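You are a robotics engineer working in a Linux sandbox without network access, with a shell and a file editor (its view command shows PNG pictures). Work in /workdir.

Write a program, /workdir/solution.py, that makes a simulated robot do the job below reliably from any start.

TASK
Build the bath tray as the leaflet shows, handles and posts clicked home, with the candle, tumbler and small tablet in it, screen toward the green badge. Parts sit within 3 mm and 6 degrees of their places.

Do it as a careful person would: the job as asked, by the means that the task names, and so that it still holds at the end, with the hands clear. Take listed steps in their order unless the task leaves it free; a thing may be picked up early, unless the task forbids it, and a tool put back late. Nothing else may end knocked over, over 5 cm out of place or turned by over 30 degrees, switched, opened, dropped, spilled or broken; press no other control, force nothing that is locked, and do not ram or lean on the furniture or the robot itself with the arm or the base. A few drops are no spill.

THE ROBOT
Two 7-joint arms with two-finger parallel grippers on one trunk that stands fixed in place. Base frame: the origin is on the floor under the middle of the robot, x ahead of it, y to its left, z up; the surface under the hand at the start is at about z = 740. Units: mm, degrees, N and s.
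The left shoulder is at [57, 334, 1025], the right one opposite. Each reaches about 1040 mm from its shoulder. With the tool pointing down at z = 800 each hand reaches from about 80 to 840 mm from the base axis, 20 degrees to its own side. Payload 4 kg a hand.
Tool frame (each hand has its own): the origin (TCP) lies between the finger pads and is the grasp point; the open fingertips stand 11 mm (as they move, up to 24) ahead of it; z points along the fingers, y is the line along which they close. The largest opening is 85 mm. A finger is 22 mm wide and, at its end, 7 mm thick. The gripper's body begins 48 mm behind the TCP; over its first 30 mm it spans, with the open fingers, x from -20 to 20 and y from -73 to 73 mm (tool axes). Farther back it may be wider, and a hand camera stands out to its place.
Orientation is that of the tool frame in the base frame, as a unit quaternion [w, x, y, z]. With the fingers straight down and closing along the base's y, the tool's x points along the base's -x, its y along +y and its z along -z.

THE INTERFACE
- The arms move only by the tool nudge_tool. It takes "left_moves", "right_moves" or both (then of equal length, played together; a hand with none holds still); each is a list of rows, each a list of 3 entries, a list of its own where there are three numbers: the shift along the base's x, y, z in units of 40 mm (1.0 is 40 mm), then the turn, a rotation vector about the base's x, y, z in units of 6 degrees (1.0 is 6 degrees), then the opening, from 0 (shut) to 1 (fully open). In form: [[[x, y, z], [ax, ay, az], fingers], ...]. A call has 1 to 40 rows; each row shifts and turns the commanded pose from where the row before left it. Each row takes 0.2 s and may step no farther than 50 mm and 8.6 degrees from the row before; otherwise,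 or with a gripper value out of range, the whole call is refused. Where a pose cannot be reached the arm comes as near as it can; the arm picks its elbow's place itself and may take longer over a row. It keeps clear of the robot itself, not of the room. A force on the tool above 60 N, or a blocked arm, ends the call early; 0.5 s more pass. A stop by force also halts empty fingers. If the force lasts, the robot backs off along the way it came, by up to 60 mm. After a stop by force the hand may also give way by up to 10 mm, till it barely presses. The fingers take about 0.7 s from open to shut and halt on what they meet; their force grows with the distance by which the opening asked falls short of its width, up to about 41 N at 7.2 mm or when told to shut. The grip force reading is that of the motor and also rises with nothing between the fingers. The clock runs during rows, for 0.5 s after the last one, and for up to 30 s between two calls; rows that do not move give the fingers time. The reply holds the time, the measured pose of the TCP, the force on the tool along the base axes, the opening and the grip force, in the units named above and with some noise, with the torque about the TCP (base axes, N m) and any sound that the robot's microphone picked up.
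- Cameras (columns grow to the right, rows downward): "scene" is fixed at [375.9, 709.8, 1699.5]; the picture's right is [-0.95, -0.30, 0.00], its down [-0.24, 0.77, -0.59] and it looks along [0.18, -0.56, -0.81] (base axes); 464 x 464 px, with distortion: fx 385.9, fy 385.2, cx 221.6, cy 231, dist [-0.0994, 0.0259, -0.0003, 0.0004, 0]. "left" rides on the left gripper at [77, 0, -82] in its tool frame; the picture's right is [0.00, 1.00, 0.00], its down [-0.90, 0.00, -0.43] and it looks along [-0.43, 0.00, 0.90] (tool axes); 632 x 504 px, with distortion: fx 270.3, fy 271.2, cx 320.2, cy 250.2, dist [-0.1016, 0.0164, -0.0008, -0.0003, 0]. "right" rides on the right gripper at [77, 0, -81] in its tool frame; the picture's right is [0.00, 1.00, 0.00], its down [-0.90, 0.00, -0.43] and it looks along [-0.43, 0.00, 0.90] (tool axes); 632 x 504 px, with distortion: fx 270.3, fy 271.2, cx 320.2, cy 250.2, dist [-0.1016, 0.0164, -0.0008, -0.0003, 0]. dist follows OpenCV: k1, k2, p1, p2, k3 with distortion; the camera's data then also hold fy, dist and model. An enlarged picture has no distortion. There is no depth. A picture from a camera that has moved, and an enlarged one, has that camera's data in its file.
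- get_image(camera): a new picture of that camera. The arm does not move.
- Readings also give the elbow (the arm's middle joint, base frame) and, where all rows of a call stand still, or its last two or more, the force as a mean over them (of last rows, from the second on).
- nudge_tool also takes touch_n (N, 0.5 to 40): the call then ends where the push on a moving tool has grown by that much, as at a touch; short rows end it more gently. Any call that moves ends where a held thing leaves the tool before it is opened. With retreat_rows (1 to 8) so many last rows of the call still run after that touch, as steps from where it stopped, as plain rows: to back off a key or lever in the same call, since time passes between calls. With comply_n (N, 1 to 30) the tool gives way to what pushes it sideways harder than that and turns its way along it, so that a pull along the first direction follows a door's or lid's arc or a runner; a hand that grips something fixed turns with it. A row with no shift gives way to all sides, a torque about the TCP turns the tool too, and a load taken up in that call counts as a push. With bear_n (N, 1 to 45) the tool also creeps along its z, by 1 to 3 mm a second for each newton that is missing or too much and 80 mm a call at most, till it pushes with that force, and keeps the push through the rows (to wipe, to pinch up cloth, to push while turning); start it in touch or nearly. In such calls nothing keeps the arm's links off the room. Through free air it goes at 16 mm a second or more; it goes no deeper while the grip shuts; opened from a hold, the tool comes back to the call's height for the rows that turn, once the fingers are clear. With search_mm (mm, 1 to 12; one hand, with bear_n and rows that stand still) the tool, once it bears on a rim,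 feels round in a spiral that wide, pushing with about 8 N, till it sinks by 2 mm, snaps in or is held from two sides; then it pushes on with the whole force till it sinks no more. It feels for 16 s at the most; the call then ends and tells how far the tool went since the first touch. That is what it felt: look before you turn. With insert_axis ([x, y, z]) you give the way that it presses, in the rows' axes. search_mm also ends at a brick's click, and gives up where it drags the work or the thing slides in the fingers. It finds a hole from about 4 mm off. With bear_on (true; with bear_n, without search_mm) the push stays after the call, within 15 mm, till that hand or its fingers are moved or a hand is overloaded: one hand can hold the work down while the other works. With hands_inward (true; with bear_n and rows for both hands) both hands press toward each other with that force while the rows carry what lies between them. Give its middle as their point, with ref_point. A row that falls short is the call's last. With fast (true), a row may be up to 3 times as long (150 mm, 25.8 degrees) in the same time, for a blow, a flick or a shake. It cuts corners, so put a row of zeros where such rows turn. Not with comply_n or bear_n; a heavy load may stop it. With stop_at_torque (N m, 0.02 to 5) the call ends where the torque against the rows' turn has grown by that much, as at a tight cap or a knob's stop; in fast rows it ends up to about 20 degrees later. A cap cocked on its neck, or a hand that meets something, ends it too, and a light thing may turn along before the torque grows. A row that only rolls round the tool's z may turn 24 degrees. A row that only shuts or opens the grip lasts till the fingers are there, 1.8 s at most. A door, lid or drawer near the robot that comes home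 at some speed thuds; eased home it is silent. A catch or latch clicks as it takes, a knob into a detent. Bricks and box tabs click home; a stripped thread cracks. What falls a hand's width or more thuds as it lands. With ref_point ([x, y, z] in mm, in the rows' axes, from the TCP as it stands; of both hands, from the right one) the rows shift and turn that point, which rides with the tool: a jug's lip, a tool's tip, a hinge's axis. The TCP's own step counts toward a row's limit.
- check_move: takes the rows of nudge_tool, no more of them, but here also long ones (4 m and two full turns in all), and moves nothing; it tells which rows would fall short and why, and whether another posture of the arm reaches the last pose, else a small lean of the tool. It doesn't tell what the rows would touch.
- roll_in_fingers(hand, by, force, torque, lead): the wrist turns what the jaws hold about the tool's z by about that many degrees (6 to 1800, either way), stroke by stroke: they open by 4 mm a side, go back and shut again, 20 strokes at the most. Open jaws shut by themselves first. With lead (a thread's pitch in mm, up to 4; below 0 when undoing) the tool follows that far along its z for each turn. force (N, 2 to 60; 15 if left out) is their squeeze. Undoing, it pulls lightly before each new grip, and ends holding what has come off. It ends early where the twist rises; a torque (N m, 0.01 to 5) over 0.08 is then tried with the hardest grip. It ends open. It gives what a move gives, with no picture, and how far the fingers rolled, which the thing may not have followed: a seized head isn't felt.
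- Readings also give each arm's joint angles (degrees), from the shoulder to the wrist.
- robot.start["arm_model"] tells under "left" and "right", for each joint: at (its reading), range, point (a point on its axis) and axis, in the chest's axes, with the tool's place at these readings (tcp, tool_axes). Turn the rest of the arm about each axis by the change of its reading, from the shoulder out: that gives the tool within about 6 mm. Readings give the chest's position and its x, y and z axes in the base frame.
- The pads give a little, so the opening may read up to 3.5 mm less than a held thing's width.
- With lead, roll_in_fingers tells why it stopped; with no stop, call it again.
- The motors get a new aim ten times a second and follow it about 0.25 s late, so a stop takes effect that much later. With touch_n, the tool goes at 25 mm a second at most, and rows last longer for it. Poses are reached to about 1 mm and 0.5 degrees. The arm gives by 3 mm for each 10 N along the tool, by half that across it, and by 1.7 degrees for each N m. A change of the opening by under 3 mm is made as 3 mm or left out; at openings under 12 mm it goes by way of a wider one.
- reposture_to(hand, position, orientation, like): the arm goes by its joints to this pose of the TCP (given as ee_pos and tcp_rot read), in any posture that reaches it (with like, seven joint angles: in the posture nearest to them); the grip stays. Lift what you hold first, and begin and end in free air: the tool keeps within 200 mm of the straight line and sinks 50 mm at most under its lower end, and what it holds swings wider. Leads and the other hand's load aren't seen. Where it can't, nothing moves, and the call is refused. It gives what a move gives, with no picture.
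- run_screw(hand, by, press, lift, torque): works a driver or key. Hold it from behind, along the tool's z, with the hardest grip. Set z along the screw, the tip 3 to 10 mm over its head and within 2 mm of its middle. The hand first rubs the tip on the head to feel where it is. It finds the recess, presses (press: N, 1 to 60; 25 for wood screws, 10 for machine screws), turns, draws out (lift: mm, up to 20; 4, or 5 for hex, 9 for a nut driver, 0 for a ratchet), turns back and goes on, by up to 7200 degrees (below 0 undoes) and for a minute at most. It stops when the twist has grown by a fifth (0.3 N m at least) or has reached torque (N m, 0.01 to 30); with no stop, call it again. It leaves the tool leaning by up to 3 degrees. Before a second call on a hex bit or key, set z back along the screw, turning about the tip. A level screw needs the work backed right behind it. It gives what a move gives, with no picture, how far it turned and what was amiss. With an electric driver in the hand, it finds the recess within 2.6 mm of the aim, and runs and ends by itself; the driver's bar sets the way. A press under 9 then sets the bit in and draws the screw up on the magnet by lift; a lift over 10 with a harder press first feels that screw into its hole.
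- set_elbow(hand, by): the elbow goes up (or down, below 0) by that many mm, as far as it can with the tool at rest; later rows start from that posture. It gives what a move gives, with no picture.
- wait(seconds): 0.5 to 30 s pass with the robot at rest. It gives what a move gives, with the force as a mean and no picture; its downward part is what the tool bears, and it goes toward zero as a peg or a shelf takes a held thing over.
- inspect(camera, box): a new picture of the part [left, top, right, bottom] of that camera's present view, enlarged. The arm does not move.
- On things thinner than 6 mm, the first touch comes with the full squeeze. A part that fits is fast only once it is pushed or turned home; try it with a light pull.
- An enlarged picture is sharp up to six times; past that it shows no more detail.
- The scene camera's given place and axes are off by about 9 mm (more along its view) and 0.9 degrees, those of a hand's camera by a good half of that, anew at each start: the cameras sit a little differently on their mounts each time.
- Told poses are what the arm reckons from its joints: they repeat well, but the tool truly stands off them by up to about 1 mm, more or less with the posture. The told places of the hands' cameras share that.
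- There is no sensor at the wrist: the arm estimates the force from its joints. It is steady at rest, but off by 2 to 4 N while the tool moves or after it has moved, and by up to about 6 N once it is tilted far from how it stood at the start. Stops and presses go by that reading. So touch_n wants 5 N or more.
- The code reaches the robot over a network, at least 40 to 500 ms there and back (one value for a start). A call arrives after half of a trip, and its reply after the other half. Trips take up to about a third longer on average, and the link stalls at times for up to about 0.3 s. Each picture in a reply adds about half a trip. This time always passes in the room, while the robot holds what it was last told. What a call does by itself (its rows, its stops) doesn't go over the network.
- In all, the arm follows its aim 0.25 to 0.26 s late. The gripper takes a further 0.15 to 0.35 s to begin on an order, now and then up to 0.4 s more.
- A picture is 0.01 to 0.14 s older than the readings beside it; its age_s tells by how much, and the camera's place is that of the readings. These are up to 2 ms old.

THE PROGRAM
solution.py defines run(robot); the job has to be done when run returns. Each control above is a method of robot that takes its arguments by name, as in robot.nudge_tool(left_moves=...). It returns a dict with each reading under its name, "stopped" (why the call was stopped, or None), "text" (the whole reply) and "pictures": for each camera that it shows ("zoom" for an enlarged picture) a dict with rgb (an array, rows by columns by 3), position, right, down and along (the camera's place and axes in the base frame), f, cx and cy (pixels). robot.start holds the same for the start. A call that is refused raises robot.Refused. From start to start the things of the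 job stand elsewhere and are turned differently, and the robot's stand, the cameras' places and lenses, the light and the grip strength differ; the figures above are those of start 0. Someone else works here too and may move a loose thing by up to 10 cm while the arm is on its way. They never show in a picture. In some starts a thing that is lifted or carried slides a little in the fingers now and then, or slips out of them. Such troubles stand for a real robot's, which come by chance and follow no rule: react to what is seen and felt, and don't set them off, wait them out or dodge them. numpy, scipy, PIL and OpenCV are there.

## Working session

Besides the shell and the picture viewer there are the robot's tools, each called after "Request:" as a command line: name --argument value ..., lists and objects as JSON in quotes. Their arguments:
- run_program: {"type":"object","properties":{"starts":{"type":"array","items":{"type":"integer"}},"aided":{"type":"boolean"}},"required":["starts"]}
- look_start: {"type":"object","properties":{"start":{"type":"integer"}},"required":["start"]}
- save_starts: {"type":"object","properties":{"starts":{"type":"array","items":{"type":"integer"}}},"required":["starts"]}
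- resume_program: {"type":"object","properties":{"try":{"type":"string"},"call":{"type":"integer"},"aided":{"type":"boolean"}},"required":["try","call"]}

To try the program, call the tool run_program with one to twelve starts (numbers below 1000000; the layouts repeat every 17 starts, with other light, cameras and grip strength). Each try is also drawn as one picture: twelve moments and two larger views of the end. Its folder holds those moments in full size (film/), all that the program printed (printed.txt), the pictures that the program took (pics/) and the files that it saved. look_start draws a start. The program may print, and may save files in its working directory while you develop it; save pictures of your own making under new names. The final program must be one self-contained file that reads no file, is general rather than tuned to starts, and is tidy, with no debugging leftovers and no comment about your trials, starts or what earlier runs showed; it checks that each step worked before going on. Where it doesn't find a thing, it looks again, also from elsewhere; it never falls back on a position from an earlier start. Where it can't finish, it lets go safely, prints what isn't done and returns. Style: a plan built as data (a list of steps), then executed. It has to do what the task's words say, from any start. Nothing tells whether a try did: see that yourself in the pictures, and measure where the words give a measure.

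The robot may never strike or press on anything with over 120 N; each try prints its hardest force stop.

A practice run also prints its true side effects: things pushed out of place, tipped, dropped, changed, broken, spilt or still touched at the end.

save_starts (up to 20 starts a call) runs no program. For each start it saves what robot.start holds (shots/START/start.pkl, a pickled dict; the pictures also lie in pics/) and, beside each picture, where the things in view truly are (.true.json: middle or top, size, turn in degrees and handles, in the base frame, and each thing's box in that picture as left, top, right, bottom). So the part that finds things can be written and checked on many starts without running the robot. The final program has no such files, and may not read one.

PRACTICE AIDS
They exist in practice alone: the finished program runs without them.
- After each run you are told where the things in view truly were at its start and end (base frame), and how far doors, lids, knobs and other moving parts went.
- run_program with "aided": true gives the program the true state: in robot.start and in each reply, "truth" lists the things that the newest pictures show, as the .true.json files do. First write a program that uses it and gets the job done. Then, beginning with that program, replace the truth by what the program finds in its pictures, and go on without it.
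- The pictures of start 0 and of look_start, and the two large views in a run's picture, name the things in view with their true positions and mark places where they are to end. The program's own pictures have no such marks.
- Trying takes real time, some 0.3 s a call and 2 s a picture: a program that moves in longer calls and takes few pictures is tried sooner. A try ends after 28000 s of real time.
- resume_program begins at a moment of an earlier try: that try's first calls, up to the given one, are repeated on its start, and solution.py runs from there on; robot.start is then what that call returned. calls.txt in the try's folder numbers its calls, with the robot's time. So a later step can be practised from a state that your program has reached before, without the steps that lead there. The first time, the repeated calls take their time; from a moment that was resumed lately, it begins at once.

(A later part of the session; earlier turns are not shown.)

```bash
cd /workdir && cat src/h_build.py
```

```text
# ---------------------------------------------------------------- doing it

HIGH = 1040.0
SURVEY = ((540, 500, 90), (600, 500, 0), (540, 500, -90), (540, 150, -90), (600, 150, 0), (540, 150, 90))
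IN_FINGERS = (2.5, 1, 7, 1.5, 4, 1.5)     # how far a held thing may slide and turn: y from pad to pad, z downward
ATTEMPTS = 8
HARDEST_PRESS = 47.0


class Builder:
    """Carries out the steps of the plan with whichever arm suits, while the other watches from the side."""

    def __init__(self, robot):
        self.arms = [Arm(robot, side) for side in ("left", "right")]
        self.troubles = (Trouble, robot.Refused)
        self.bench = None
        self.lost = []         # things that are no longer where they were last seen
        self.clicked = []      # steps whose part was heard to click home

    def other(self, arm):
        return self.arms[arm is self.arms[0]]

    def part_at(self, step):
        """The thing that sits at a step's place, if any."""
        for thing in self.bench.things if self.bench else []:
            if thing.shape is step.shape and step.met_by(thing.pose, self.bench.frame.pose):
                thing.carrier = self.bench.frame
                return thing
        return None

    def undone(self):
        return [step for step in PLAN if not self.part_at(step) or (step.clicks and step not in self.clicked)]

    # moving

    def park(self, arm):
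        for tilt in (30, 24, 18):
            aside = pose((480, arm.chain.midline + arm.sign * 470, HIGH), turn(X * (180 - arm.sign * tilt)))
            joints = arm.chain.posture(aside)
            if joints is not None and joints[5] < 100:
                break
        if norm((arm.aim - aside)[:3, 3]) > 30 or norm(turn_between(arm.aim, aside)) > 10:
            self.travel(arm, aside, alone=False)
            arm.raise_elbow()

    def travel(self, arm, goal, opening=None, alone=True):
        """Takes a hand through free air to a pose."""
        if alone:
            self.park(self.other(arm))
        things = self.bench.without(*(a.load for a in self.arms)) if self.bench else []
        path = way_to(arm, goal, things)
        if path is None:
            up, over = (arm.chain.aloft(t, HIGH + 40, arm.chain.posture(arm.chain.aloft(t, HIGH + 40)) is None)
                        for t in (arm.aim, goal))
            self.slide(arm, up)
            arm.reposture(over)
            path = way_to(arm, goal, things)
        if path is None:
            raise Trouble("the arm finds no way there")
        if self.go(arm, path, opening, rest=1):
            raise Trouble("the arm was stopped on its way")
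        for _ in range(2):
            if norm((arm.tool - goal)[:3, 3]) < 2.5 and norm(turn_between(arm.tool, goal)) < 1.2:
                return
            self.go(arm, [], rest=2)
        arm.aim = arm.tool

    def go(self, arm, path, opening=None, **options):
        """Plays a path and makes sure that the load is still in the fingers. Returns why the arm stopped early."""
        stop = arm.play(path, opening, **options)
        if arm.load:
            thing = arm.load
            thing.pose = arm.tool @ arm.hold
            if arm.width < arm.opening + 1.0:
                arm.load = None
                self.lose(thing)
                raise Trouble("it slipped out of the fingers")
        return stop

    def slide(self, arm, goal, step=40.0, **options):
        """Takes a hand straight to a pose. Returns why the arm stopped early."""
        return self.go(arm, glide(arm.aim, goal, step=step), **options)

    def ease_down(self, arm, goal):
        """Lowers the load to a pose in short steps, each of which makes up for what the last one missed."""
        lead, twist = np.zeros((2, 3))
        wanted = arm.aim @ arm.hold
        for height in (4, 2, 1, 0.5, 0):
            miss, askew = (wanted - arm.tool @ arm.hold)[:3, 3] * (1, 1, 0), turn_between(arm.tool @ arm.hold, wanted)
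            if height < 2 and norm(miss) < 0.5 and norm(askew) < 0.5:
                return
            lead += (1 if height == 4 else 0.8) * miss.clip(-3, 3)
            twist += 0.5 * askew.clip(-1, 1) * (norm(askew) > 0.35)
            wanted = shifted(goal, Z * height)
            self.slide(arm, nudged(wanted, pose(wanted[:3, 3]), np.r_[lead, twist]) @ inverse(arm.hold), 10)

    # finding things

    def survey(self):
        """Looks over the table with both hands; again and from other places if that shows too little."""
        starts = {arm: tool_down(540, arm.sign * 500, HIGH, arm.sign * 90) for arm in self.arms}
        for arm in self.arms:
            arm.reposture(starts[arm])
        for shift in (0, -60, 60):
            pictures = []
            for arm in self.arms:
                for x, y, camera in SURVEY:
                    tool = tool_down(x + shift, arm.sign * y, HIGH, arm.sign * camera)
                    self.travel(arm, arm.chain.within_reach(tool), 85, alone=self.bench is not None)
                    pictures.append(arm.snapshot())
                self.travel(arm, starts[arm], alone=False)
            if self.take_in(pictures) and self.face_badge():
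                return
        raise DeadEnd("the frame with its badge is not to be seen")

    def take_in(self, pictures):
        """Measures where the cameras sit on the hands and finds the parts. Returns whether the frame is among them."""
        for arm in self.arms:
            arm.camera.mount = arm.camera.told
        views = [View(*picture) for picture in pictures]
        frames = [Thing(FRAME, t) for t in propose(views, FRAME, FRAME.resting(UPRIGHT), [], BEFORE_THE_ROBOT, 1)]
        if not frames:
            return False
        slats = propose(views, PLAIN_SLAT, PLAIN_SLAT.resting(UPRIGHT), frames, BEFORE_THE_ROBOT, 5)
        for arm in self.arms:
            own = [view for view in views if view.camera is arm.camera]
            calibrate(arm.camera, own, frames + [Thing(PLAIN_SLAT, t) for t in slats])
        views = [View(*picture) for picture in pictures]
        bench = Bench(frames[0])
        if not bench.measure_tray(views):
            return False
        bench.find(views, LEAFLET_ITEM, ((bench.frame.middle[0] + 200, 1150), bench.area[1]))
        self.bench = bench
        for arm in self.arms:
            arm.chain.midline = bench.frame.middle[1]
        self.take_stock(views, bench.area)
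        return True

    def face_badge(self):
        """Turns the frame's model so that its x points away from the green badge. Returns whether that is found."""
        frame = self.bench.frame
        for by in (0, 180) if frame.pose[0, 0] > 0 else (180, 180):
            frame.pose = spun(frame, by)
            side = apply(frame.pose, list(product([-86], range(-12, 13, 3), range(10, 19, 2))))
            arm = self.look_from(apply(frame.pose, (-190, 0, 290)), side.mean(0))
            view = arm.look(side)
            if view.sample(view.colour("green"), view.project(side)[0]).mean() > 0.25:
                return True
        return False

    def look_from(self, eye, target, arms=None):
        """Takes a hand's camera about to a point, with a target in its view. Returns the arm."""
        choices = []
        for arm, camera, rise in product(arms or self.arms, range(0, 360, 15), (0, 40, 80)):
            tool = tool_down(0, 0, 0, camera)
            wanted = shifted(tool, eye - (tool @ arm.camera.mount)[:3, 3])
            tool = arm.chain.within_reach(shifted(wanted, Z * rise), spare=15)
            seen = apply(inverse(tool), target) - arm.camera.mount[:3, 3]
            aside = abs(heading((seen[2], -seen[0])) - 12) / 12 + abs(heading((seen[2], seen[1]))) / 40
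            choices.append((norm((tool - wanted)[:3, 3]) / 25 + aside, arm, tool))
        arm, tool = easiest(choices, 85, self.bench.things, 25)
        self.travel(arm, tool, 85)
        return arm

    def look_around(self, centre, points=None):
        """Views of a spot from up to three sides; enlarged about the points, if some are given."""
        arm = min(self.arms, key=lambda a: norm(a.chain.shoulder - centre) + norm(a.aim[:3, 3] - centre) / 4)
        centre, views = np.r_[centre[:2], TABLE], []
        for side in circle(3):
            with suppress(*self.troubles):
                views.append(self.look_from(centre + side * 100 + Z * 290, centre, [arm]).look(points))
        return views

    def side_view(self, arm, thing):
        """What the waiting arm sees of a thing over the tray, as a list of one view or none."""
        around = np.r_[thing.middle[:2], TABLE + DECK] + circle(8) * 70
        view = self.other(arm).look(np.vstack([thing.points, around])).without(arm.hand)
        return [view] if self.bench.anchor(view) else []

    def front_view(self, thing):
        """The same from before the face of a thing that leans on the tray."""
        sight = turn(Z * heading(thing.pose[:3, 0])) @ turn(-X * 135)
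        eye = pose(thing.middle - 250 * sight[:, 2], sight)
        choices = [(0, arm, eye @ pose(rotation=turn(Z * roll) @ turn(Y * 12)) @ pose(-arm.camera.mount[:3, 3]))
                   for arm in self.arms for roll in range(0, 360, 15)]
        arm, tool = easiest(choices, 85, self.bench.things, 25)
        self.travel(arm, tool, 85)
        view = arm.look()
        return [view] if self.bench.anchor(view) else []

    def lose(self, *things):
        for thing in things:
            self.lost.append(thing)
            self.bench.forget(thing)

    def take_stock(self, views, area):
        """Checks the known things against the views, and looks in them for missing ones that rest as usual."""
        self.bench.measure_tray(views)
        self.lose(*self.bench.gone(views))
        for item in KIT:
            if item.shape is not POST:
                self.bench.find(views, item, area)

    def examine(self, thing):
        """Takes a closer look at what may be a missing part: whether it is one, and which way up it lies."""
        views = self.look_around(thing.middle, thing.points)
        result = leaning_fit(views, thing, self.bench.things)
        thing.pose = result.pose
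        if result.beats(0.58) and self.bench.supports(thing):
            thing.pose = self.bench.way_up(views, thing)
            self.bench.things.append(thing)

    def trail(self, thing):
        """A thing as it stood before it was lifted, at places along the way that it was carried."""
        return [Thing(thing.shape, shifted(arm.origin.pose, (thing.middle - arm.origin.middle) * (share, share, 0)))
                for arm in self.arms if arm.origin and arm.origin.shape is thing.shape
                for share in np.linspace(0, 1, 6)]

    def search(self, shape, *last_seen):
        """Looks for the missing things of a shape: about where they were last seen, then all over the table."""
        bench, item = self.bench, next(item for item in KIT if item.shape is shape)
        spots = [np.array([x, bench.frame.middle[1] + y, TABLE]) for y in (450, 150, -150, -450) for x in (400, 700)]
        hunches = list(last_seen)
        for thing in last_seen:
            spots = sorted(spots + [thing.middle], key=lambda spot: norm(spot - thing.middle))
            hunches += self.trail(thing)
        for spot in spots:
            if bench.missing(item) <= 0:
                return
            views, known = self.look_around(spot), bench.things[:]
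            area = np.clip(spot[:2, None] + (-240, 240), bench.area[:, :1], bench.area[:, 1:])
            self.take_stock(views, area)
            usual = [t for t in bench.without(*known) if t.shape is shape and not t.carrier]
            if shape in SITES and bench.missing(item) + len(usual):
                bench.things = bench.without(*usual)
                for thing in bench.tumbled(views, shape, area, usual + hunches)[:3]:
                    if bench.missing(item):
                        self.examine(thing)

    def review(self):
        """Looks the whole tray over: where it stands, and whether all that was fitted is still on it."""
        views = [view for y in (170, -170) for view in self.look_around(apply(self.bench.frame.pose, Y * y))]
        if not self.bench.find_tray(views):
            raise Trouble("the tray is not to be seen")
        self.lose(*self.bench.gone(views))

    def confirm(self, arm, thing):
        """Looks whether a thing and those around it still are where they were seen, and brings its pose up to date."""
        views, bench = [arm.look()], self.bench
        for seen in [thing.carrier, thing] if thing.carrier else [thing]:
            if seen.carrier:
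                views.append(arm.look(seen.points))
            freedom = (3, 3, 0.5, 0.5, 0.5, 3) if seen.carrier else (10, 10, 1, 0.5, 0.5, 6)
            result = refit(views, seen, bench.things, freedom)
            shift = (apply(result.pose, seen.shape.middle) - seen.middle) * (1, 1, 0)
            unseated = seen.carrier and norm(shift) > 5
            if unseated or not result.beats(0.48) or not marked(views, Thing(seen.shape, result.pose)):
                self.lose(seen)
                break
            bench.move(seen, shifted(spun(seen, turn_between(seen.pose, result.pose)[2]), shift))
        self.lose(*(t for t in bench.gone(views[:1]) if not t.fitted))
        if self.lost:
            raise Trouble("things are no longer where they were")

    def measure_load(self, arm, views):
        """Finds how the load lies in the fingers. Returns False if the views should show it but do not."""
        thing = arm.load
        pivot = arm.tool @ pose(Z * 12, turn(Y * heading(-arm.tool[2, [2, 0]])))
        freedom = (0.2,) + IN_FINGERS[1:] if thing.shape is TABLET else IN_FINGERS     # both cameras see it end on
        result = refit(views, thing, self.bench.things, freedom, pivot)
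        if result.support > 0.3 and result.count > 25:
            thing.pose, arm.hold = result.pose, inverse(arm.tool) @ result.pose
        return result.support > 0.3 or result.count <= 25

    # handling

    def parts_for(self, step):
        """The loose parts that would do for a step: first those that lie on the tray, then that from its side."""
        def on_tray(part):
            return (np.abs(apply(tray, part.points)[:, :2]) < FRAME.corners.max(0)[:2]).all(1).any()

        def side(part):      # one that has to be turned up changes hands
            return apply(tray, part.middle)[1] * (1 if part.pose[2, 2] > 0.7 else -1)

        for _ in range(2):
            if not self.bench.loose(step.shape):
                self.search(step.shape)
        tray = inverse(self.bench.frame.pose)
        parts = sorted(self.bench.loose(step.shape), key=side)
        if not parts:
            raise DeadEnd(f"{step}: it is nowhere to be seen")
        rank = sum(s.shape is step.shape and s.place[1, 3] < step.place[1, 3] for s in self.undone())
        parts.insert(0, parts.pop(min(rank, len(parts) - 1)))
        return sorted(parts, key=on_tray, reverse=True)

    def choose(self, step, parts, shunned):
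        """The next moves for a step, if there are any, and whether they end at the step's place."""
        bench = self.bench
        goal, top = bench.frame.pose @ step.place, 2 * step.shape.middle
        leeway = apply(bench.frame.pose @ step.final, top) - apply(goal, top)
        for part in parts:
            move = best_move(self.arms, part, goal, bench.without(part), leeway=leeway, shunned=shunned)
            legs = [move] if move else best_handover(self.arms, bench, part, goal, shunned)
            if legs:
                return legs, True
            legs = best_relay(self.arms, bench, part, goal, shunned)
            if legs:
                return legs, False
        return [], False

    def push(self, thing):
        """Slides a thing that cannot be gripped where it lies."""
        arm, start, end = best_push(self.arms, self.bench, thing)
        self.travel(arm, arm.chain.within_reach(shifted(start, Z * 50)), 0)
        self.confirm(arm, thing)
        if not self.slide(arm, start, 5, touch_n=10):
            self.slide(arm, end, 5, touch_n=12)
        self.slide(arm, arm.chain.within_reach(shifted(arm.aim, Z * 50 + 0.1 * (start - end)[:3, 3])), 12)
        self.bench.move(thing, shifted(thing.pose, (end - start)[:3, 3]))
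        self.lose(thing)

    def grip(self, move):
        """Comes in straight and shuts the fingers on a thing. Returns what went wrong, or None."""
        arm, thing, site = move.arm, move.thing, move.site
        entry, grasp = move.grasp()
        self.slide(arm, arm.chain.within_reach(entry @ pose(-Z * 36)))
        if self.slide(arm, entry, 5, touch_n=10):
            self.slide(arm, arm.aim @ pose(-Z * 40))
            return "the fingers met something on their way to it"
        if norm((grasp - entry)[:3, 3]) > 5:
            self.slide(arm, grasp, 5, opening=site.width + 10)
        self.go(arm, [grasp], site.width - site.squeeze, rest=4)
        if not max(site.width - 4.5, arm.opening + 1.0) < arm.width < site.width + 2.5:
            self.let_go(arm, site.width + 2 * move.gap)
            return "the fingers did not close on it"
        arm.load, arm.hold, thing.carrier = thing, inverse(arm.tool) @ thing.pose @ move.tip, None
        arm.hold = shifted(arm.hold, -Y * apply(arm.hold, site.point)[1])
        return None

    def pick(self, move):
        arm, thing = move.arm, move.thing
        self.travel(arm, arm.chain.within_reach(move.grasp()[0] @ pose(-Z * 50)), move.site.width + 2 * move.gap)
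        self.confirm(arm, thing)
        arm.origin = replace(thing, pose=thing.pose @ move.tip)
        fault = self.grip(move)
        if fault:
            self.lose(thing.carrier or thing)
            raise Trouble(fault)
        self.slide(arm, arm.chain.within_reach(shifted(arm.aim, Z * 24)), 8)

    def hand_over(self, first, second):
        """Holds the load out and lets the other hand take it."""
        giver, taker = first.arm, second.arm
        self.travel(giver, first.goal @ inverse(giver.hold))
        self.measure_load(giver, [giver.look()])
        try:
            self.travel(taker, second.grasp()[0] @ pose(-Z * STANDOFF), second.site.width + 2 * second.gap, alone=False)
            self.slide(taker, second.grasp()[0] @ pose(-Z * 55), rest=1)
            self.go(giver, [])
            seen = self.measure_load(giver, [giver.look().without(taker.hand), taker.look().without(giver.hand)])
            fault = self.grip(second) if seen else "it cannot be made out in the fingers"
            if fault:
                raise Trouble(fault)
            taker.origin = None
            self.let_go(giver, first.site.width + 2 * second.gap)
        finally:
            free = giver if taker.load else taker
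            self.slide(free, free.chain.within_reach(free.aim @ pose(-Z * 60)))
            self.park(free)

    def let_go(self, arm, opening=None):
        """Opens the fingers as far as there is room and draws the hand back."""
        if opening is None:
            obstacles = bodies_of(self.bench.without(arm.load))
            gap = widest_gap(shifted(arm.tool, Z * 1.5), arm.width + 1, obstacles, GAPS[1:])
            opening = arm.width + 2 + 2 * (gap or GAPS[-1])
        arm.load = None
        self.go(arm, [], opening, rest=2)
        self.go(arm, glide(arm.aim, arm.aim @ pose(-Z * 20), step=10)
                + [arm.chain.within_reach(arm.aim @ pose(-Z * 50))], rest=1)

    def lean_back(self, arm, lean):
        """Lets the load sink back between the loosened fingers till it leans that far, on its rest."""
        thing, arm.load = arm.load, None
        top, axes = 2 * thing.shape.middle, thing.pose[:3, :3]
        self.go(arm, [], 22, rest=2)
        self.go(arm, [shifted(arm.aim, axes @ (turn(-X * by) @ top - top) * 0.92)
                      for by in np.linspace(0, lean + 90 - angle(axes[:, 1], Z), 14)])
        self.let_go(arm, 50)

    def set_down(self, arm, goal):
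        """Lowers the load to a pose, or till it touches, and lets it go."""
        thing = arm.load
        self.travel(arm, shifted(goal, Z * 30) @ inverse(arm.hold))
        self.measure_load(arm, [arm.look()])
        end = goal @ inverse(arm.hold)
        self.slide(arm, shifted(end, Z * 18), 10)
        if self.slide(arm, shifted(end, -Z * 1.5), 2, touch_n=8):
            self.go(arm, [shifted(arm.aim, Z * 0.5)])
        if thing.shape is TABLET:
            self.lean_back(arm, STAND_LEAN)
            thing.pose = planar(*goal[:3, 3], heading(goal[:3, 0])) @ pose(rotation=turn(-X * STAND_LEAN))
        else:
            self.let_go(arm)
            thing.pose = goal

    def put_back(self, arm):
        """Frees a hand: sets its load where it took it from, or else on a free spot."""
        thing, origin = arm.load, arm.origin
        if origin and np.isfinite(strain(arm.chain, origin.pose @ inverse(arm.hold))):
            self.set_down(arm, origin.pose)
            thing.carrier = origin.carrier
            return
        rest, spots = thing.shape.resting(nearest_rest(thing)), free_spots(self.bench, thing, thing.middle)
        choices = [(rank / 4, arm, planar(*spot[:2], 0, yaw) @ rest @ inverse(arm.hold))
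                   for rank, spot in enumerate(spots) for yaw in range(0, 360, 30)]
        self.set_down(arm, easiest(choices, arm.width + 10, self.bench.without(thing))[1] @ arm.hold)

    def insert(self, move, step):
        """Lines the load up with its place, by sight, and lowers it till it is seated."""
        arm, thing, bench = move.arm, move.thing, self.bench
        place = inverse(bench.frame.pose) @ move.goal

        def above(height):
            return shifted(bench.frame.pose @ place, Z * height) @ inverse(arm.hold)

        def measure():
            views = [arm.look()]
            if not bench.measure_tray(views):
                self.lost.append(bench.frame)
                raise Trouble("the tray is no longer where it was")
            if not self.measure_load(arm, views + self.side_view(arm, thing)):
                raise Trouble("it cannot be made out in the fingers")

        def lower():
            self.slide(arm, shifted(arm.aim, Z * (above(-3) - arm.aim)[2, 3]), 1.5, touch_n=10)

        def seated():
            return (thing.pose - bench.frame.pose @ place)[2, 3] < 3.5

        self.travel(arm, above(step.sink + 22))
        measure()
        for retry in range(3):
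            self.slide(arm, above(step.sink + 9), 10, rest=1)
            measure()
            self.ease_down(arm, above(step.sink + 1.5) @ arm.hold)
            lower()
            if retry and not seated():      # feel round for the seat under a light push
                self.go(arm, [shifted(arm.aim, side * (1.5 + retry / 2) - Z * 2.5) for side in [0, *circle(12), X, 0]])
                lower()
            measure()
            if seated():
                break
        else:
            self.slide(arm, above(step.sink + 22), 10)
            raise Trouble("it does not go into its seat")
        self.go(arm, [shifted(arm.aim, Z * ((arm.tool - arm.aim)[2, 3] + 0.3))])
        if step.lean:
            self.go(arm, [shifted(arm.aim, -2.5 * thing.pose[:3, 1])])      # to the front of the groove
            self.lean_back(arm, step.lean)
        else:
            self.let_go(arm)

    def check(self, arm, thing, step):
        """Looks whether a part that was let go sits in its place; from more sides if the first look leaves doubt."""
        bench = self.bench
        thing.pose, thing.carrier = bench.frame.pose @ step.final, bench.frame
        shifts = (0, -BEZEL, BEZEL) if thing.shape is TABLET else (0,)      # a screen's edge may pass for the outline
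        for thorough in (False, True):
            views = self.look_around(thing.middle) if thorough else [arm.look()]
            bench.measure_tray(views)
            more = self.front_view(thing) if step.lean else [] if thorough else self.side_view(arm, thing)
            result = max((refit(views[:1] + more if more else views, Thing(thing.shape, thing.pose @ pose(X * by)),
                                bench.without(thing), LOOSELY) for by in shifts), key=lambda other: other.support)
            seen = result.beats(0.56) and marked(views, Thing(thing.shape, result.pose))
            if seen and step.met_by(result.pose, bench.frame.pose):
                return
        thing.pose, thing.carrier = result.pose, None
        if not seen:
            self.lose(thing)
        raise Trouble("it does not sit in its place")

    def press(self, step):
        """Presses a seated part with the shut fingers, a little harder each time, till it clicks home."""
        part = self.part_at(step)
        top = apply(part.pose, 2 * part.shape.middle) + Z * fingertip(0)
        arm, tool = easiest([(0, arm, tool_down(*top, camera)) for arm in self.arms for camera in range(0, 360, 15)],
                            0, self.bench.without(part))
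        self.travel(arm, shifted(tool, Z * 30))
        self.go(arm, [], 0, rest=2)
        snaps, idle = arm.snaps, arm.force[2]
        if not self.slide(arm, shifted(tool, Z * 3), 4, touch_n=10):
            while arm.snaps == snaps and arm.force[2] - idle < HARDEST_PRESS and arm.tool[2, 3] > top[2] - 6:
                self.slide(arm, shifted(arm.aim, -Z * (3 if arm.force[2] - idle < 35 else 1.5)), 1.5, rest=1)
        clicked = arm.snaps > snaps
        if clicked and arm.force[2] - idle < 40:
            self.slide(arm, shifted(arm.aim, -Z * 3), 1.5, rest=1)
        self.slide(arm, shifted(tool, Z * 30), 10)
        if not clicked:
            self.check(arm, part, step)
            raise Trouble("it does not click home")
        self.clicked.append(step)

    # following the plan

    def bring(self, step, shunned):
        """Takes a part to its place, or one move nearer to it."""
        parts = self.parts_for(step)
        legs, final = self.choose(step, parts, shunned)
        if not legs:
            self.push(parts[0])
            return
        arm, thing = legs[-1].arm, legs[-1].thing
        snaps = arm.snaps
        try:
            self.pick(legs[0])
            if len(legs) > 1:
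                self.hand_over(*legs)
            if final:
                self.insert(legs[-1], step)
                self.check(arm, thing, step)
                self.clicked += [step] * (arm.snaps > snaps)
            else:
                self.set_down(arm, legs[-1].goal)
                thing.pose = planar(*thing.middle[:2], 0) @ thing.shape.resting(thing.pose[:3, :3])
        except self.troubles:
            shunned += legs + [leg for leg in legs if leg.arm.load]
            raise

    def recover(self):
        """Frees the hands and finds again what was lost."""
        for arm in self.arms:
            if arm.load:
                self.put_back(arm)
        while self.lost:
            thing = self.lost.pop()
            if thing.shape is FRAME:
                self.review()
            else:
                self.search(thing.shape, thing)

    def attempt(self, step, shunned):
        """Does the next thing that a step needs."""
        self.recover()
        if step not in self.undone()[:1]:
            return
        if not self.part_at(step):
            self.bring(step, shunned)
        if self.part_at(step) and step in self.undone():
            self.press(step)
        if not self.undone():
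            self.review()
            self.recover()

    def build(self):
        """Works at the first step that is not done, again and again, till none is left."""
        attempts, shunned = dict.fromkeys(PLAN, 0), {step: [] for step in PLAN}
        while self.undone():
            step = self.undone()[0]
            attempts[step] += 1
            if attempts[step] > ATTEMPTS:
                raise DeadEnd(f"{step}: {ATTEMPTS} attempts did not get it done")
            try:
                self.attempt(step, shunned[step])
            except self.troubles as trouble:
                print(f"Setback with the {step}: {trouble}.")

    def stand_clear(self):
        for action, arm in product((self.put_back, self.park), self.arms):
            try:
                if arm.load or action == self.park:
                    action(arm)
            except self.troubles as trouble:
                print(f"The {arm.side} hand is not clear: {trouble}.")


def run(robot):
    builder = Builder(robot)
    try:
        builder.survey()
        builder.build()
    except Exception as trouble:      # whatever it is, the hands have to let go safely
        print(f"Stopped: {trouble}.")
    builder.stand_clear()
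    undone = builder.undone()
    print("Not done: " + ", ".join(map(str, undone)) + "." if undone else "The bath tray is built.")
```

```bash
cd /workdir && sed -n 145,340p src/c_vision.py
```

```text
            elif name == "steel":
                match = match * ramp(self.streaks(np.maximum(light + 0.45, 0) * match, 24), 0.08, 0.2)
            self.colours = dict([*self.colours.items()][-1:] + [(name, match.astype(np.float32))])
        return self.colours[name]


HUES = {"wood": (51, 80, 0.12), "walnut": (18, 50, 0.08), "brass": (64, 105, 0.12), "pink": (-22, 12, 0.12),
        "teal": (155, 200, 0.12), "green": (110, 160, 0.15), "screen": (210, 325, 0.08)}


@dataclass
class Edges:
    """A model's edge points, and what the pictures show on a short line across each."""
    at: np.ndarray
    out: np.ndarray        # the direction of that line
    pixel: np.ndarray      # the size of a pixel there
    step: np.ndarray       # the spacing of the samples on the line
    profile: np.ndarray    # how clear an edge each sample is
    off: np.ndarray        # how far off the likeliest edge lies
    clear: np.ndarray      # and how clear that one is

    @staticmethod
    def joined(many):
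        return Edges(*(np.concatenate(column) for column in zip(*(vars(e).values() for e in many))))


def match_edges(view, thing, screens, reach, creases=True):
    """Looks for a thing's edges within reach (mm) of their places. Soft edges, as of shadows, count less."""
    eye = view.eye[:3, 3]
    at, out, outline = thing.shape.seen_edges(apply(inverse(thing.pose), eye))
    at, out = apply(thing.pose, at), out @ thing.pose[:3, :3].T
    keep = view.shows(at + 1.5 * out) & view.shows(at - 1.5 * out) & (outline | creases)
    keep[keep] = ~screens.hide(at[keep] + 2 * unit(eye - at[keep]), eye, 0.5)
    if keep.sum() < 3:
        return None
    at, out, outline = at[keep], out[keep], outline[keep]
    along = unit(np.cross(out, eye - at))
    pixel = 0.1 / norm(view.project(at + 0.1 * out)[0] - view.project(at)[0])
    span = np.maximum(reach, 2.5 * pixel)
    step = np.maximum(span / 14, 0.6 * pixel)
    offsets = np.arange(-18, 19) * step[:, None]
    lines = at[:, None] + offsets[..., None] * out[:, None]
    pixels = view.project(lines)[0]
    colours = sum(view.sample(view.rgb, view.project(lines + (side * pixel[:, None] * along)[:, None])[0])
                  for side in (-1.5, 0, 1.5)) / 3
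    slope = norm(np.roll(colours, -1, 1) - np.roll(colours, 1, 1))
    free = view.sample(view.free, pixels, cv2.INTER_NEAREST)
    peak = (slope >= np.roll(slope, 1, 1)) & (slope > np.roll(slope, -1, 1)) & (np.abs(offsets) <= span[:, None] + 1e-6)
    sharp = slope - np.minimum(np.roll(slope, 4, 1), np.roll(slope, -4, 1))
    contrast = sharp.clip(0) * np.clip(1.5 * pixel / step, 1, 3)[:, None] / (colours.mean(2) + 30)
    clear = peak * np.roll(free, 2, 1) * np.roll(free, -2, 1) * contrast ** 2 / (contrast ** 2 + 0.15 ** 2)
    if thing.shape.colour not in ("steel", "screen"):
        own = view.sample(view.colour(thing.shape.colour), pixels)
        inner, outer = (sum(np.roll(own, side * k, 1) for k in (2, 3, 4)) / 3 for side in (1, -1))
        clear *= np.where(outline[:, None], (0.25 + 0.75 * inner) * (1 - 0.45 * outer), 0.6)
    profile = clear * (1 + 0.3 * np.sqrt(contrast))
    best = (profile * np.exp(-0.5 * (offsets / span[:, None]) ** 2)).argmax(1).clip(1, 35)
    row = np.arange(len(at))
    before, here, after = (slope[row, best + k] for k in (-1, 0, 1))
    fine = np.clip(0.5 * (after - before) / np.maximum(2 * here - before - after, 1e-6), -0.5, 0.5)
    return Edges(at, out, pixel, step, profile, offsets[row, best] + fine * step, clear[row, best])


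def searched_step(rows, edges, reach, freedom):
    """Tries many steps, more and more closely about the best ones, for that which puts most edge points on edges."""
    some = slice(None, None, len(rows) // 500 + 1)
    profile = cv2.filter2D(edges.profile[some].astype(np.float32), -1, np.array([[0.2, 0.65, 1, 0.65, 0.2]]))
    shifts = rows[some] / edges.step[some, None]
    spread = np.minimum(freedom, 0.55 * reach / (np.quantile(np.abs(rows), 0.95, axis=0) + 1e-6))
    chance, best = np.random.default_rng(0), np.zeros((1, 6))
    for share, count in ((1.0, 1200), (0.3, 600), (0.15, 400), (0.07, 200)):
        parents = best[chance.integers(len(best), size=count)]
        steps = np.vstack([best, parents + share * spread * chance.normal(size=(count, 6))])
        score = np.take_along_axis(profile, (shifts @ steps.T + 18.5).clip(0, 36).astype(int), 1).mean(0)
        best = steps[np.argsort(-score * np.exp(-0.01 * np.square(steps / freedom).sum(1)))[:count // 50]]
    return best[0]


def robust_step(rows, edges, reach, stiffness, pull):
    """Least squares that gives less and less heed to edges that disagree."""
    step, off, clear, pixel = np.zeros(rows.shape[1]), edges.off, edges.clear, edges.pixel
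    for share in (1.0, 0.7, 0.5, 0.35, 0.25, 0.2):
        scale = np.maximum(share * reach, 0.6 * pixel)
        weight = clear / (1 + ((off - rows @ step) / scale) ** 2) ** 2 / (0.5 ** 2 + pixel ** 2 + (0.15 * reach) ** 2)
        information = rows.T @ (rows * weight[:, None]) + np.diag(stiffness)
        step = np.linalg.solve(information, rows.T @ (weight * off) + stiffness * pull)
    return step


def nudged(t, pivot, step):
    """Pose t shifted and turned by six numbers given in the axes of the pivot."""
    return pivot @ pose(step[:3], turn(step[3:])) @ inverse(pivot) @ t


def motion_rows(edges, pivot):
    """How far each edge point moves across its edge with each of the six numbers of a step."""
    axes = pivot[:3, :3]
    return np.hstack([edges.out @ axes, np.radians(np.cross(edges.at - pivot[:3, 3], edges.out) @ axes)])


FLAT = (20, 20, 0.01, 0.01, 0.01, 10)     # how far a fit may shift and turn a thing that lies on a level top
LOOSELY = (6, 6, 6, 4, 4, 4)


@dataclass
class Fit:
    pose: np.ndarray
    support: float = 0.0      # the share of the edges in view that were found in their place
    count: int = 0            # edge points in view
    weakest: float = 0.0      # that share among the edges that fix it in its worst direction

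    def beats(self, share):
        return min(self.support, self.weakest + 0.15) > share


def fit(views, thing, others, reaches=(12, 3, 1.5, 1.2), freedom=FLAT, pivot=None, riders=()):
    """Moves a thing's model, with the things that ride on it, till its edges lie on those of the pictures."""
    pivot = pose(thing.middle) if pivot is None else pivot
    total, stiffness = np.zeros(6), 1 / np.square(freedom)
    group = [thing, *riders]
    others = [t for t in others if t not in group]
    pairs = [(k, v) for k, t in enumerate(group) for v in views if v.shows(apply(t.pose, t.shape.points[::3])).any()]
    for reach in reaches:
        moved = [Thing(t.shape, nudged(t.pose, pivot, total)) for t in group]
        screens = {k: bodies_of(others + moved[:k] + moved[k + 1:]) for k in dict(pairs)}
        found = [m for m in (match_edges(v, moved[k], screens[k], reach) for k, v in pairs) if m]
        if not found:
            return Fit(thing.pose)
        edges = Edges.joined(found)
        rows = motion_rows(edges, shifted(pivot, pivot[:3, :3] @ total[:3]))
        if reach > 4:
            step = searched_step(rows, edges, reach, freedom)
        else:
            step = robust_step(rows, edges, reach, stiffness, -total)
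        total += step
    agree = ramp(edges.clear, 0.03, 0.2) * (np.abs(edges.off - rows @ step) < np.maximum(0.8, 0.9 * edges.pixel))
    weight = 1 / np.maximum(edges.pixel, 1) ** 2
    fixing = weight[:, None] * np.square(edges.out @ thing.pose[:3, :3])
    some = 0.01 * weight.sum()
    return Fit(nudged(thing.pose, pivot, total), np.average(agree, weights=weight), len(agree),
               ((agree @ fixing + some / 2) / (fixing.sum(0) + some)).min())


def refit(views, thing, others, freedom, pivot=None):
    """Fits a thing about where it is thought to be; farther off only if that suits the pictures clearly better."""
    best = fit(views, thing, others, (3, 1.5, 1.2), np.multiply(freedom, 0.3), pivot)
    for reaches, scale in (((10, 3, 1.5, 1.2), 1), ((28, 10, 3, 1.5, 1.2), 3)):
        if best.support > 0.92:
            break
        result = fit(views, thing, others, reaches, np.multiply(freedom, scale), pivot)
        better = result.support > best.support + 0.08 and result.weakest > best.weakest - 0.1
        if better and result.count > best.count / 2:
            best = result
    return best


def leaning_fit(views, thing, others):
    """Fits a thing that may lean on others: as it is thought to lie, or from tilted poses if one suits really well."""
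    first = best = refit(views, thing, others, LOOSELY)
    for step in np.random.default_rng(0).normal(size=(16, 6)) * (5, 5, 10, 14, 14, 6):
        if best.beats(0.85) or best.support < 0.35:
            break
        guess = Thing(thing.shape, nudged(best.pose, pose(apply(best.pose, thing.shape.middle)), step))
        result = fit(views, guess, others, (16, 8, 3, 1.5, 1.2), (10, 10, 10, 12, 12, 10))
        if result.support > best.support and result.count > best.count / 2:
            best = result
    return best if best.beats(0.8) else first


def standout(views, thing, others):
    """How far a thing's colour fills its outline in the pictures and stops there, from 0 to 1."""
    sums = np.zeros((2, 2))
    for view in views:
        if not view.shows(apply(thing.pose, thing.shape.points[::3])).any():
            continue
        inside, edge, around = (view.cover([(thing.pose, thing.shape.solids)], grow) for grow in (-1, 2, 7))
        open_ = view.free * (1 - view.cover([(t.pose, t.shape.solids) for t in others if t is not thing], 1))
        for k, mask in enumerate((inside * open_, around * (1 - edge) * open_)):
            sums[k] += view.colour(thing.shape.colour)[mask > 0].sum(), mask.sum()
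    within, beside = sums[:, 0] / (sums[:, 1] + 30)
    return within - beside


def darkness(views, thing, spot):
    """How much darker a spot of a thing is than the ring around it; None if no view shows it."""
    points = apply(thing.pose, spot + np.vstack([circle(6) * 1.5, circle(12) * 10.5]))
    total = weights = 0.0
    for view in views:
        if view.shows(points).all():
            pixels, depth = view.project(points)
            light = np.log(view.sample(view.rgb, pixels).mean(1) + 8)
            weight = unit(view.eye[:3, 3] - points[0])[2] ** 2 / depth[0] ** 2
            total, weights = total + weight * (np.median(light[6:]) - light[:6].mean()), weights + weight
    return total / weights if weights else None
```

```bash
cd /workdir && cat dev/t58.py && cat dev/raw.py && sed -n 1,135p src/f_grips.py
```

```text
from raw import *
R=Raw('033_start344',344); U,B=R.U,R.B; R.upto(15); arm=U.arms[0]; th=B.loose(CANDLE)[0]; step=PLAN[15]
arm.load=th; arm.width=37; ims=[]
for k in (510,513,520,523,534):
    p=R.pic(k,37); arm.tool=p[3]; v=View(*p); B.measure_tray([v])
    if arm.hold is None: arm.hold=inverse(arm.tool)@shifted(B.frame.pose@step.place,Z*35)
    th.pose=arm.tool@arm.hold; w=View(*R.pic(k+1,85,'right')).without(arm.hand); ok=B.anchor(w); vs=[v]+[w]*ok
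    pivot=arm.tool@pose(Z*12,turn(Y*heading(-arm.tool[2,[2,0]])))
    print(k,'tilt',round(angle(arm.tool[:3,2],-Z),1),'off',(th.pose-B.frame.pose@step.place)[:3,3].round(1),ok)
    for re_,sc in (((3,1.5,1.2),.3),((10,3,1.5,1.2),1),((28,10,3,1.5,1.2),3)):
        f=fit(vs,th,B.things,re_,np.multiply(IN_FINGERS,sc),pivot); d=inverse(pivot)@f.pose@inverse(th.pose)@pivot
        print('   ',sc,round(f.support,2),f.count,round(f.weakest,2),d[:3,3].round(1),turn_between(np.eye(4),d).round(1))
    U.measure_load(arm,vs); ims+=[crop(v,[th],th.middle,45,380),crop(w,[th],th.middle,45,380)]
mont(ims[0::2]+ims[1::2],'m.png',5)
# rebuild views from a run without the log tail
from replay import *
import json
class Raw:
    def __init__(s,run,start):
        s.d=f'/workdir/runs/{run}/pics'; s.files={int(os.path.basename(f)[:3]):f for f in glob.glob(s.d+'/*.png')}
        class R: pass
        R.start=pickle.load(open(f'/workdir/shots/{start}/start.pkl','rb')); R.Refused=KeyError
        s.U=U=Builder(R); ks=sorted(s.files)[1:13]
        assert U.take_in([s.pic(k,85) for k in ks]); s.B=B=U.bench
        if B.frame.pose[0,0]<0: B.frame.pose=spun(B.frame,180)
    def pic(s,k,width,side=None):
        f=s.files[k]; p=json.load(open(f[:-3]+'json')); p['rgb']=cv2.imread(f)[:,:,::-1]
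        arm=s.U.arms[(side or ('left' if 'left' in f else 'right'))=='right']
        return p,arm.camera,width,camera_pose(p)@inverse(arm.camera.told)
    def upto(s,n):
        for st in PLAN[:n]:
            if not s.U.part_at(st): t=s.B.loose(st.shape)[0]; t.pose=s.B.frame.pose@st.final; t.carrier=s.B.frame
# ---------------------------------------------------------------- choosing grips and ways


@dataclass
class Site:
    """Where a shape can be gripped."""
    point: tuple
    width: float
    across: np.ndarray = None      # the line along which the fingers close; any line across z if None
    bites: tuple = (5, 3, 1, -1)   # how far the fingertips may pass the point
    cost: float = 0.0
    tips: tuple = (0,)             # by how much the grip may tip the thing about its x
    squeeze: float = 8.0

    @cached_property
    def grips(self):
        """Tool poses in the shape's frame, at the deepest bite."""
        lines, step = (circle(24), 15) if self.across is None else ((self.across, -self.across), 7.5)
        ways = [(line, turn(line * a) @ (X if line[2] else -Z)) for line in lines for a in np.arange(0, 360, step)]
        return np.array([pose(self.point + way * (self.bites[0] - fingertip(self.width)),
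                              np.column_stack([np.cross(line, way), line, way])) for line, way in ways])


def along_a_strip(height, width, **more):
    """Sites by a strip's edges and by its faces; those at its very ends are the last resort."""
    by_edges = [Site((x, 0, height / 2), width, Y, cost=abs(x) / 25 + 5 * (abs(x) > 60), **more)
                for x in (0, -20, 20, -40, 40, -60, 60, -77, 77)]
    return by_edges + [Site((x, 0, height / 2), height, Z, (10, 7, 4), cost=2 + abs(abs(x) - 55) / 8)
                       for x in (0, -28, 28, -55, 55, -77, 77)]


SLAT_SITES = along_a_strip(14, 44, tips=(0, -6, 6))
SITES = {
    PLAIN_SLAT: SLAT_SITES,
    PEG_SLAT: SLAT_SITES,
    SOCKET_SLAT: SLAT_SITES + [Site((25, 0, 21), 26, cost=1.5)],
    LEDGE: along_a_strip(20, 26, tips=(0, -7, 7), bites=(8, 6, 4, 2, 0)),
    BAR: along_a_strip(14, 20, tips=(0, -7, 7)),
    HANDLE: [Site((x, 0, 27), 22, Y, (12, 8), cost=abs(x) / 15) for x in (0, -15, 15)]
            + [Site((x, 0, 16.5), 33, Z, (8, 5, 2)) for x in (-42, 42)]
            + [Site((x, 0, 20), 22, Y, (10, 6), cost=3) for x in (-42, 42)],
    POST: [Site((0, 0, 66), 14, None, (12, 8, 6, 4, 3, 2))]
          + [Site((0, 0, z), 14, None, (8, 6, 4, 3, 2), cost=cost) for z, cost in ((47, 1), (20, 1), (8, 4), (78, 4))],
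    DISH: [Site((0, 0, 14), 48, None, (9, 6, 3))],
    HOLDER: [Site((0, 0, 15), 59, None, (9, 6, 3))],
    CANDLE: [Site((0, 0, 32), 38, None, (11, 8, 5), squeeze=5)],
    TUMBLER: [Site((0, 0, 72), 55, None, (12, 8), squeeze=5), Site((0, 0, 20), 51, None, (12, 8), cost=4, squeeze=5)],
    TABLET: [Site((x, 0, 122), 7, Y, (13, 9), cost=abs(x) / 20, tips=(10, 16, 22), squeeze=6) for x in (0, -25, 25)],
}
GAPS = (10, 6.5, 4, 2.5)     # between an open finger and the thing
LONGEST_FALL = 4.0           # where the fingers reach below a thing that is set down
MEETING = np.array([520, 0, TABLE + 10])     # about where one hand passes a thing to the other
STANDOFF = 100.0             # from how far the second hand then comes in straight


@lru_cache(maxsize=None)
def hand_points(width):
    """Points all over the hand and the wrist, and the room that each wants around it."""
    points = []
    for solid in hand_solids(width) + WRIST:
        spacing = 5 if solid.pose[2, 3] > -20 else 12
        if solid.round:
            points += [np.linspace(*solid.corners().reshape(2, -1, 3), int(solid.half[2] / 8)).reshape(-1, 3)]
        else:
            points += [solid.edges(spacing)[:, 0], solid.corners()]
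    points = np.vstack(points)
    return points, 1.5 + 6.5 * ramp(-points[:, 2], 10, 90)


def hand_fits(tool, width, obstacles, spare=0.0):
    points, room = hand_points(round(width))
    points = apply(tool, points)
    return (points[:, 2] - TABLE > room).all() and (obstacles.distance(points, 12 + spare) > room + spare).all()


def widest_gap(tool, width, obstacles, gaps=GAPS):
    """How far the fingers can stand off a thing of that width as the hand comes or goes; None if it does not fit."""
    if hand_fits(tool, width, obstacles):
        for gap in gaps:
            opening, spare = min(width + 2 * gap, 85), min(gap - 2.5, 2)
            if all(hand_fits(tool @ pose(-Z * back), opening, obstacles, spare * (back > 0))
                   for back in (0, 6, 20, 45)):
                return gap
    return None


def strain(chain, tools):
    """How awkward tool poses are for an arm; infinite for those that it cannot take."""
    fingers = tools[..., :3, 2]
    wrist = tools[..., :3, 3] - WRIST_BACK * fingers - chain.shoulder
    reach, outward = norm(wrist), unit(wrist * (1, 1, 0))
    dip = np.arccos(np.clip((reach ** 2 + FOREARM ** 2 - UPPER_ARM ** 2) / (2 * reach * FOREARM), -1, 1))
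    dip = (dip - np.arcsin(wrist[..., 2] / reach))[..., None]
    forearm, under_forearm = outward * np.cos(dip) - Z * np.sin(dip), -outward * np.sin(dip) - Z * np.cos(dip)
    camera = (tools[..., :3, 0] + fingers * (tools[..., 2, 0] / (1.001 - fingers[..., 2]))[..., None]) * (1, 1, 0)
    tilt, bend, twist = angle(fingers, -Z), angle(fingers, forearm), angle(camera, outward)
    cost = (tilt / 30 + (tilt / 45) ** 2 + 1.5 * ramp(reach, 680, 725) + 2 * ramp(reach, 330, 260)
            + 2 * ramp(bend, 45, 20) + ramp(bend, 100, 110) + twist / 500 + 2 * ramp(twist, 138, 175))
    possible = ((tilt < 72) & (reach > 262) & (reach < 722) & (bend > 20) & (bend < 110)
                & (angle(fingers, under_forearm) < 100)
                & chain.in_lane(wrist + chain.shoulder) & chain.in_lane(tools[..., :3, 3]))
    return np.where(possible, cost, np.inf)


def easiest(choices, width, things, spare=0.0):
    """Of choices (cost, arm, tool pose), the arm and pose that are easiest to take and leave the hand room."""
    obstacles = bodies_of(things)
    costs = [cost + strain(arm.chain, tool) + norm((tool - arm.aim)[:3, 3]) / 500
             + norm(turn_between(arm.aim, tool)) / 300 for cost, arm, tool in choices]
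    for k in np.argsort(costs)[:np.isfinite(costs).sum()]:
        if hand_fits(choices[k][2], width, obstacles, spare):
            return choices[k][1:]
    raise Trouble("no hand can get there")


@dataclass
class Move:
    """A way to take a thing to a pose."""
    arm: Arm
    thing: Thing
    site: Site
    tip: np.ndarray      # how the grip tips the thing, in its own frame
    grip: np.ndarray     # the tool in the frame of the gripped thing
    gap: float
    goal: np.ndarray
    cost: float

    def grasp(self):
        """The tool's pose as it comes to the thing, and once it has tipped it."""
        end = self.thing.pose @ self.tip @ self.grip
        lead = self.thing.pose[:3, :3] @ (self.site.point - apply(self.tip, self.site.point))
        return shifted(end, lead * (1, 1, 0)), end


def alike(shape, place):
```

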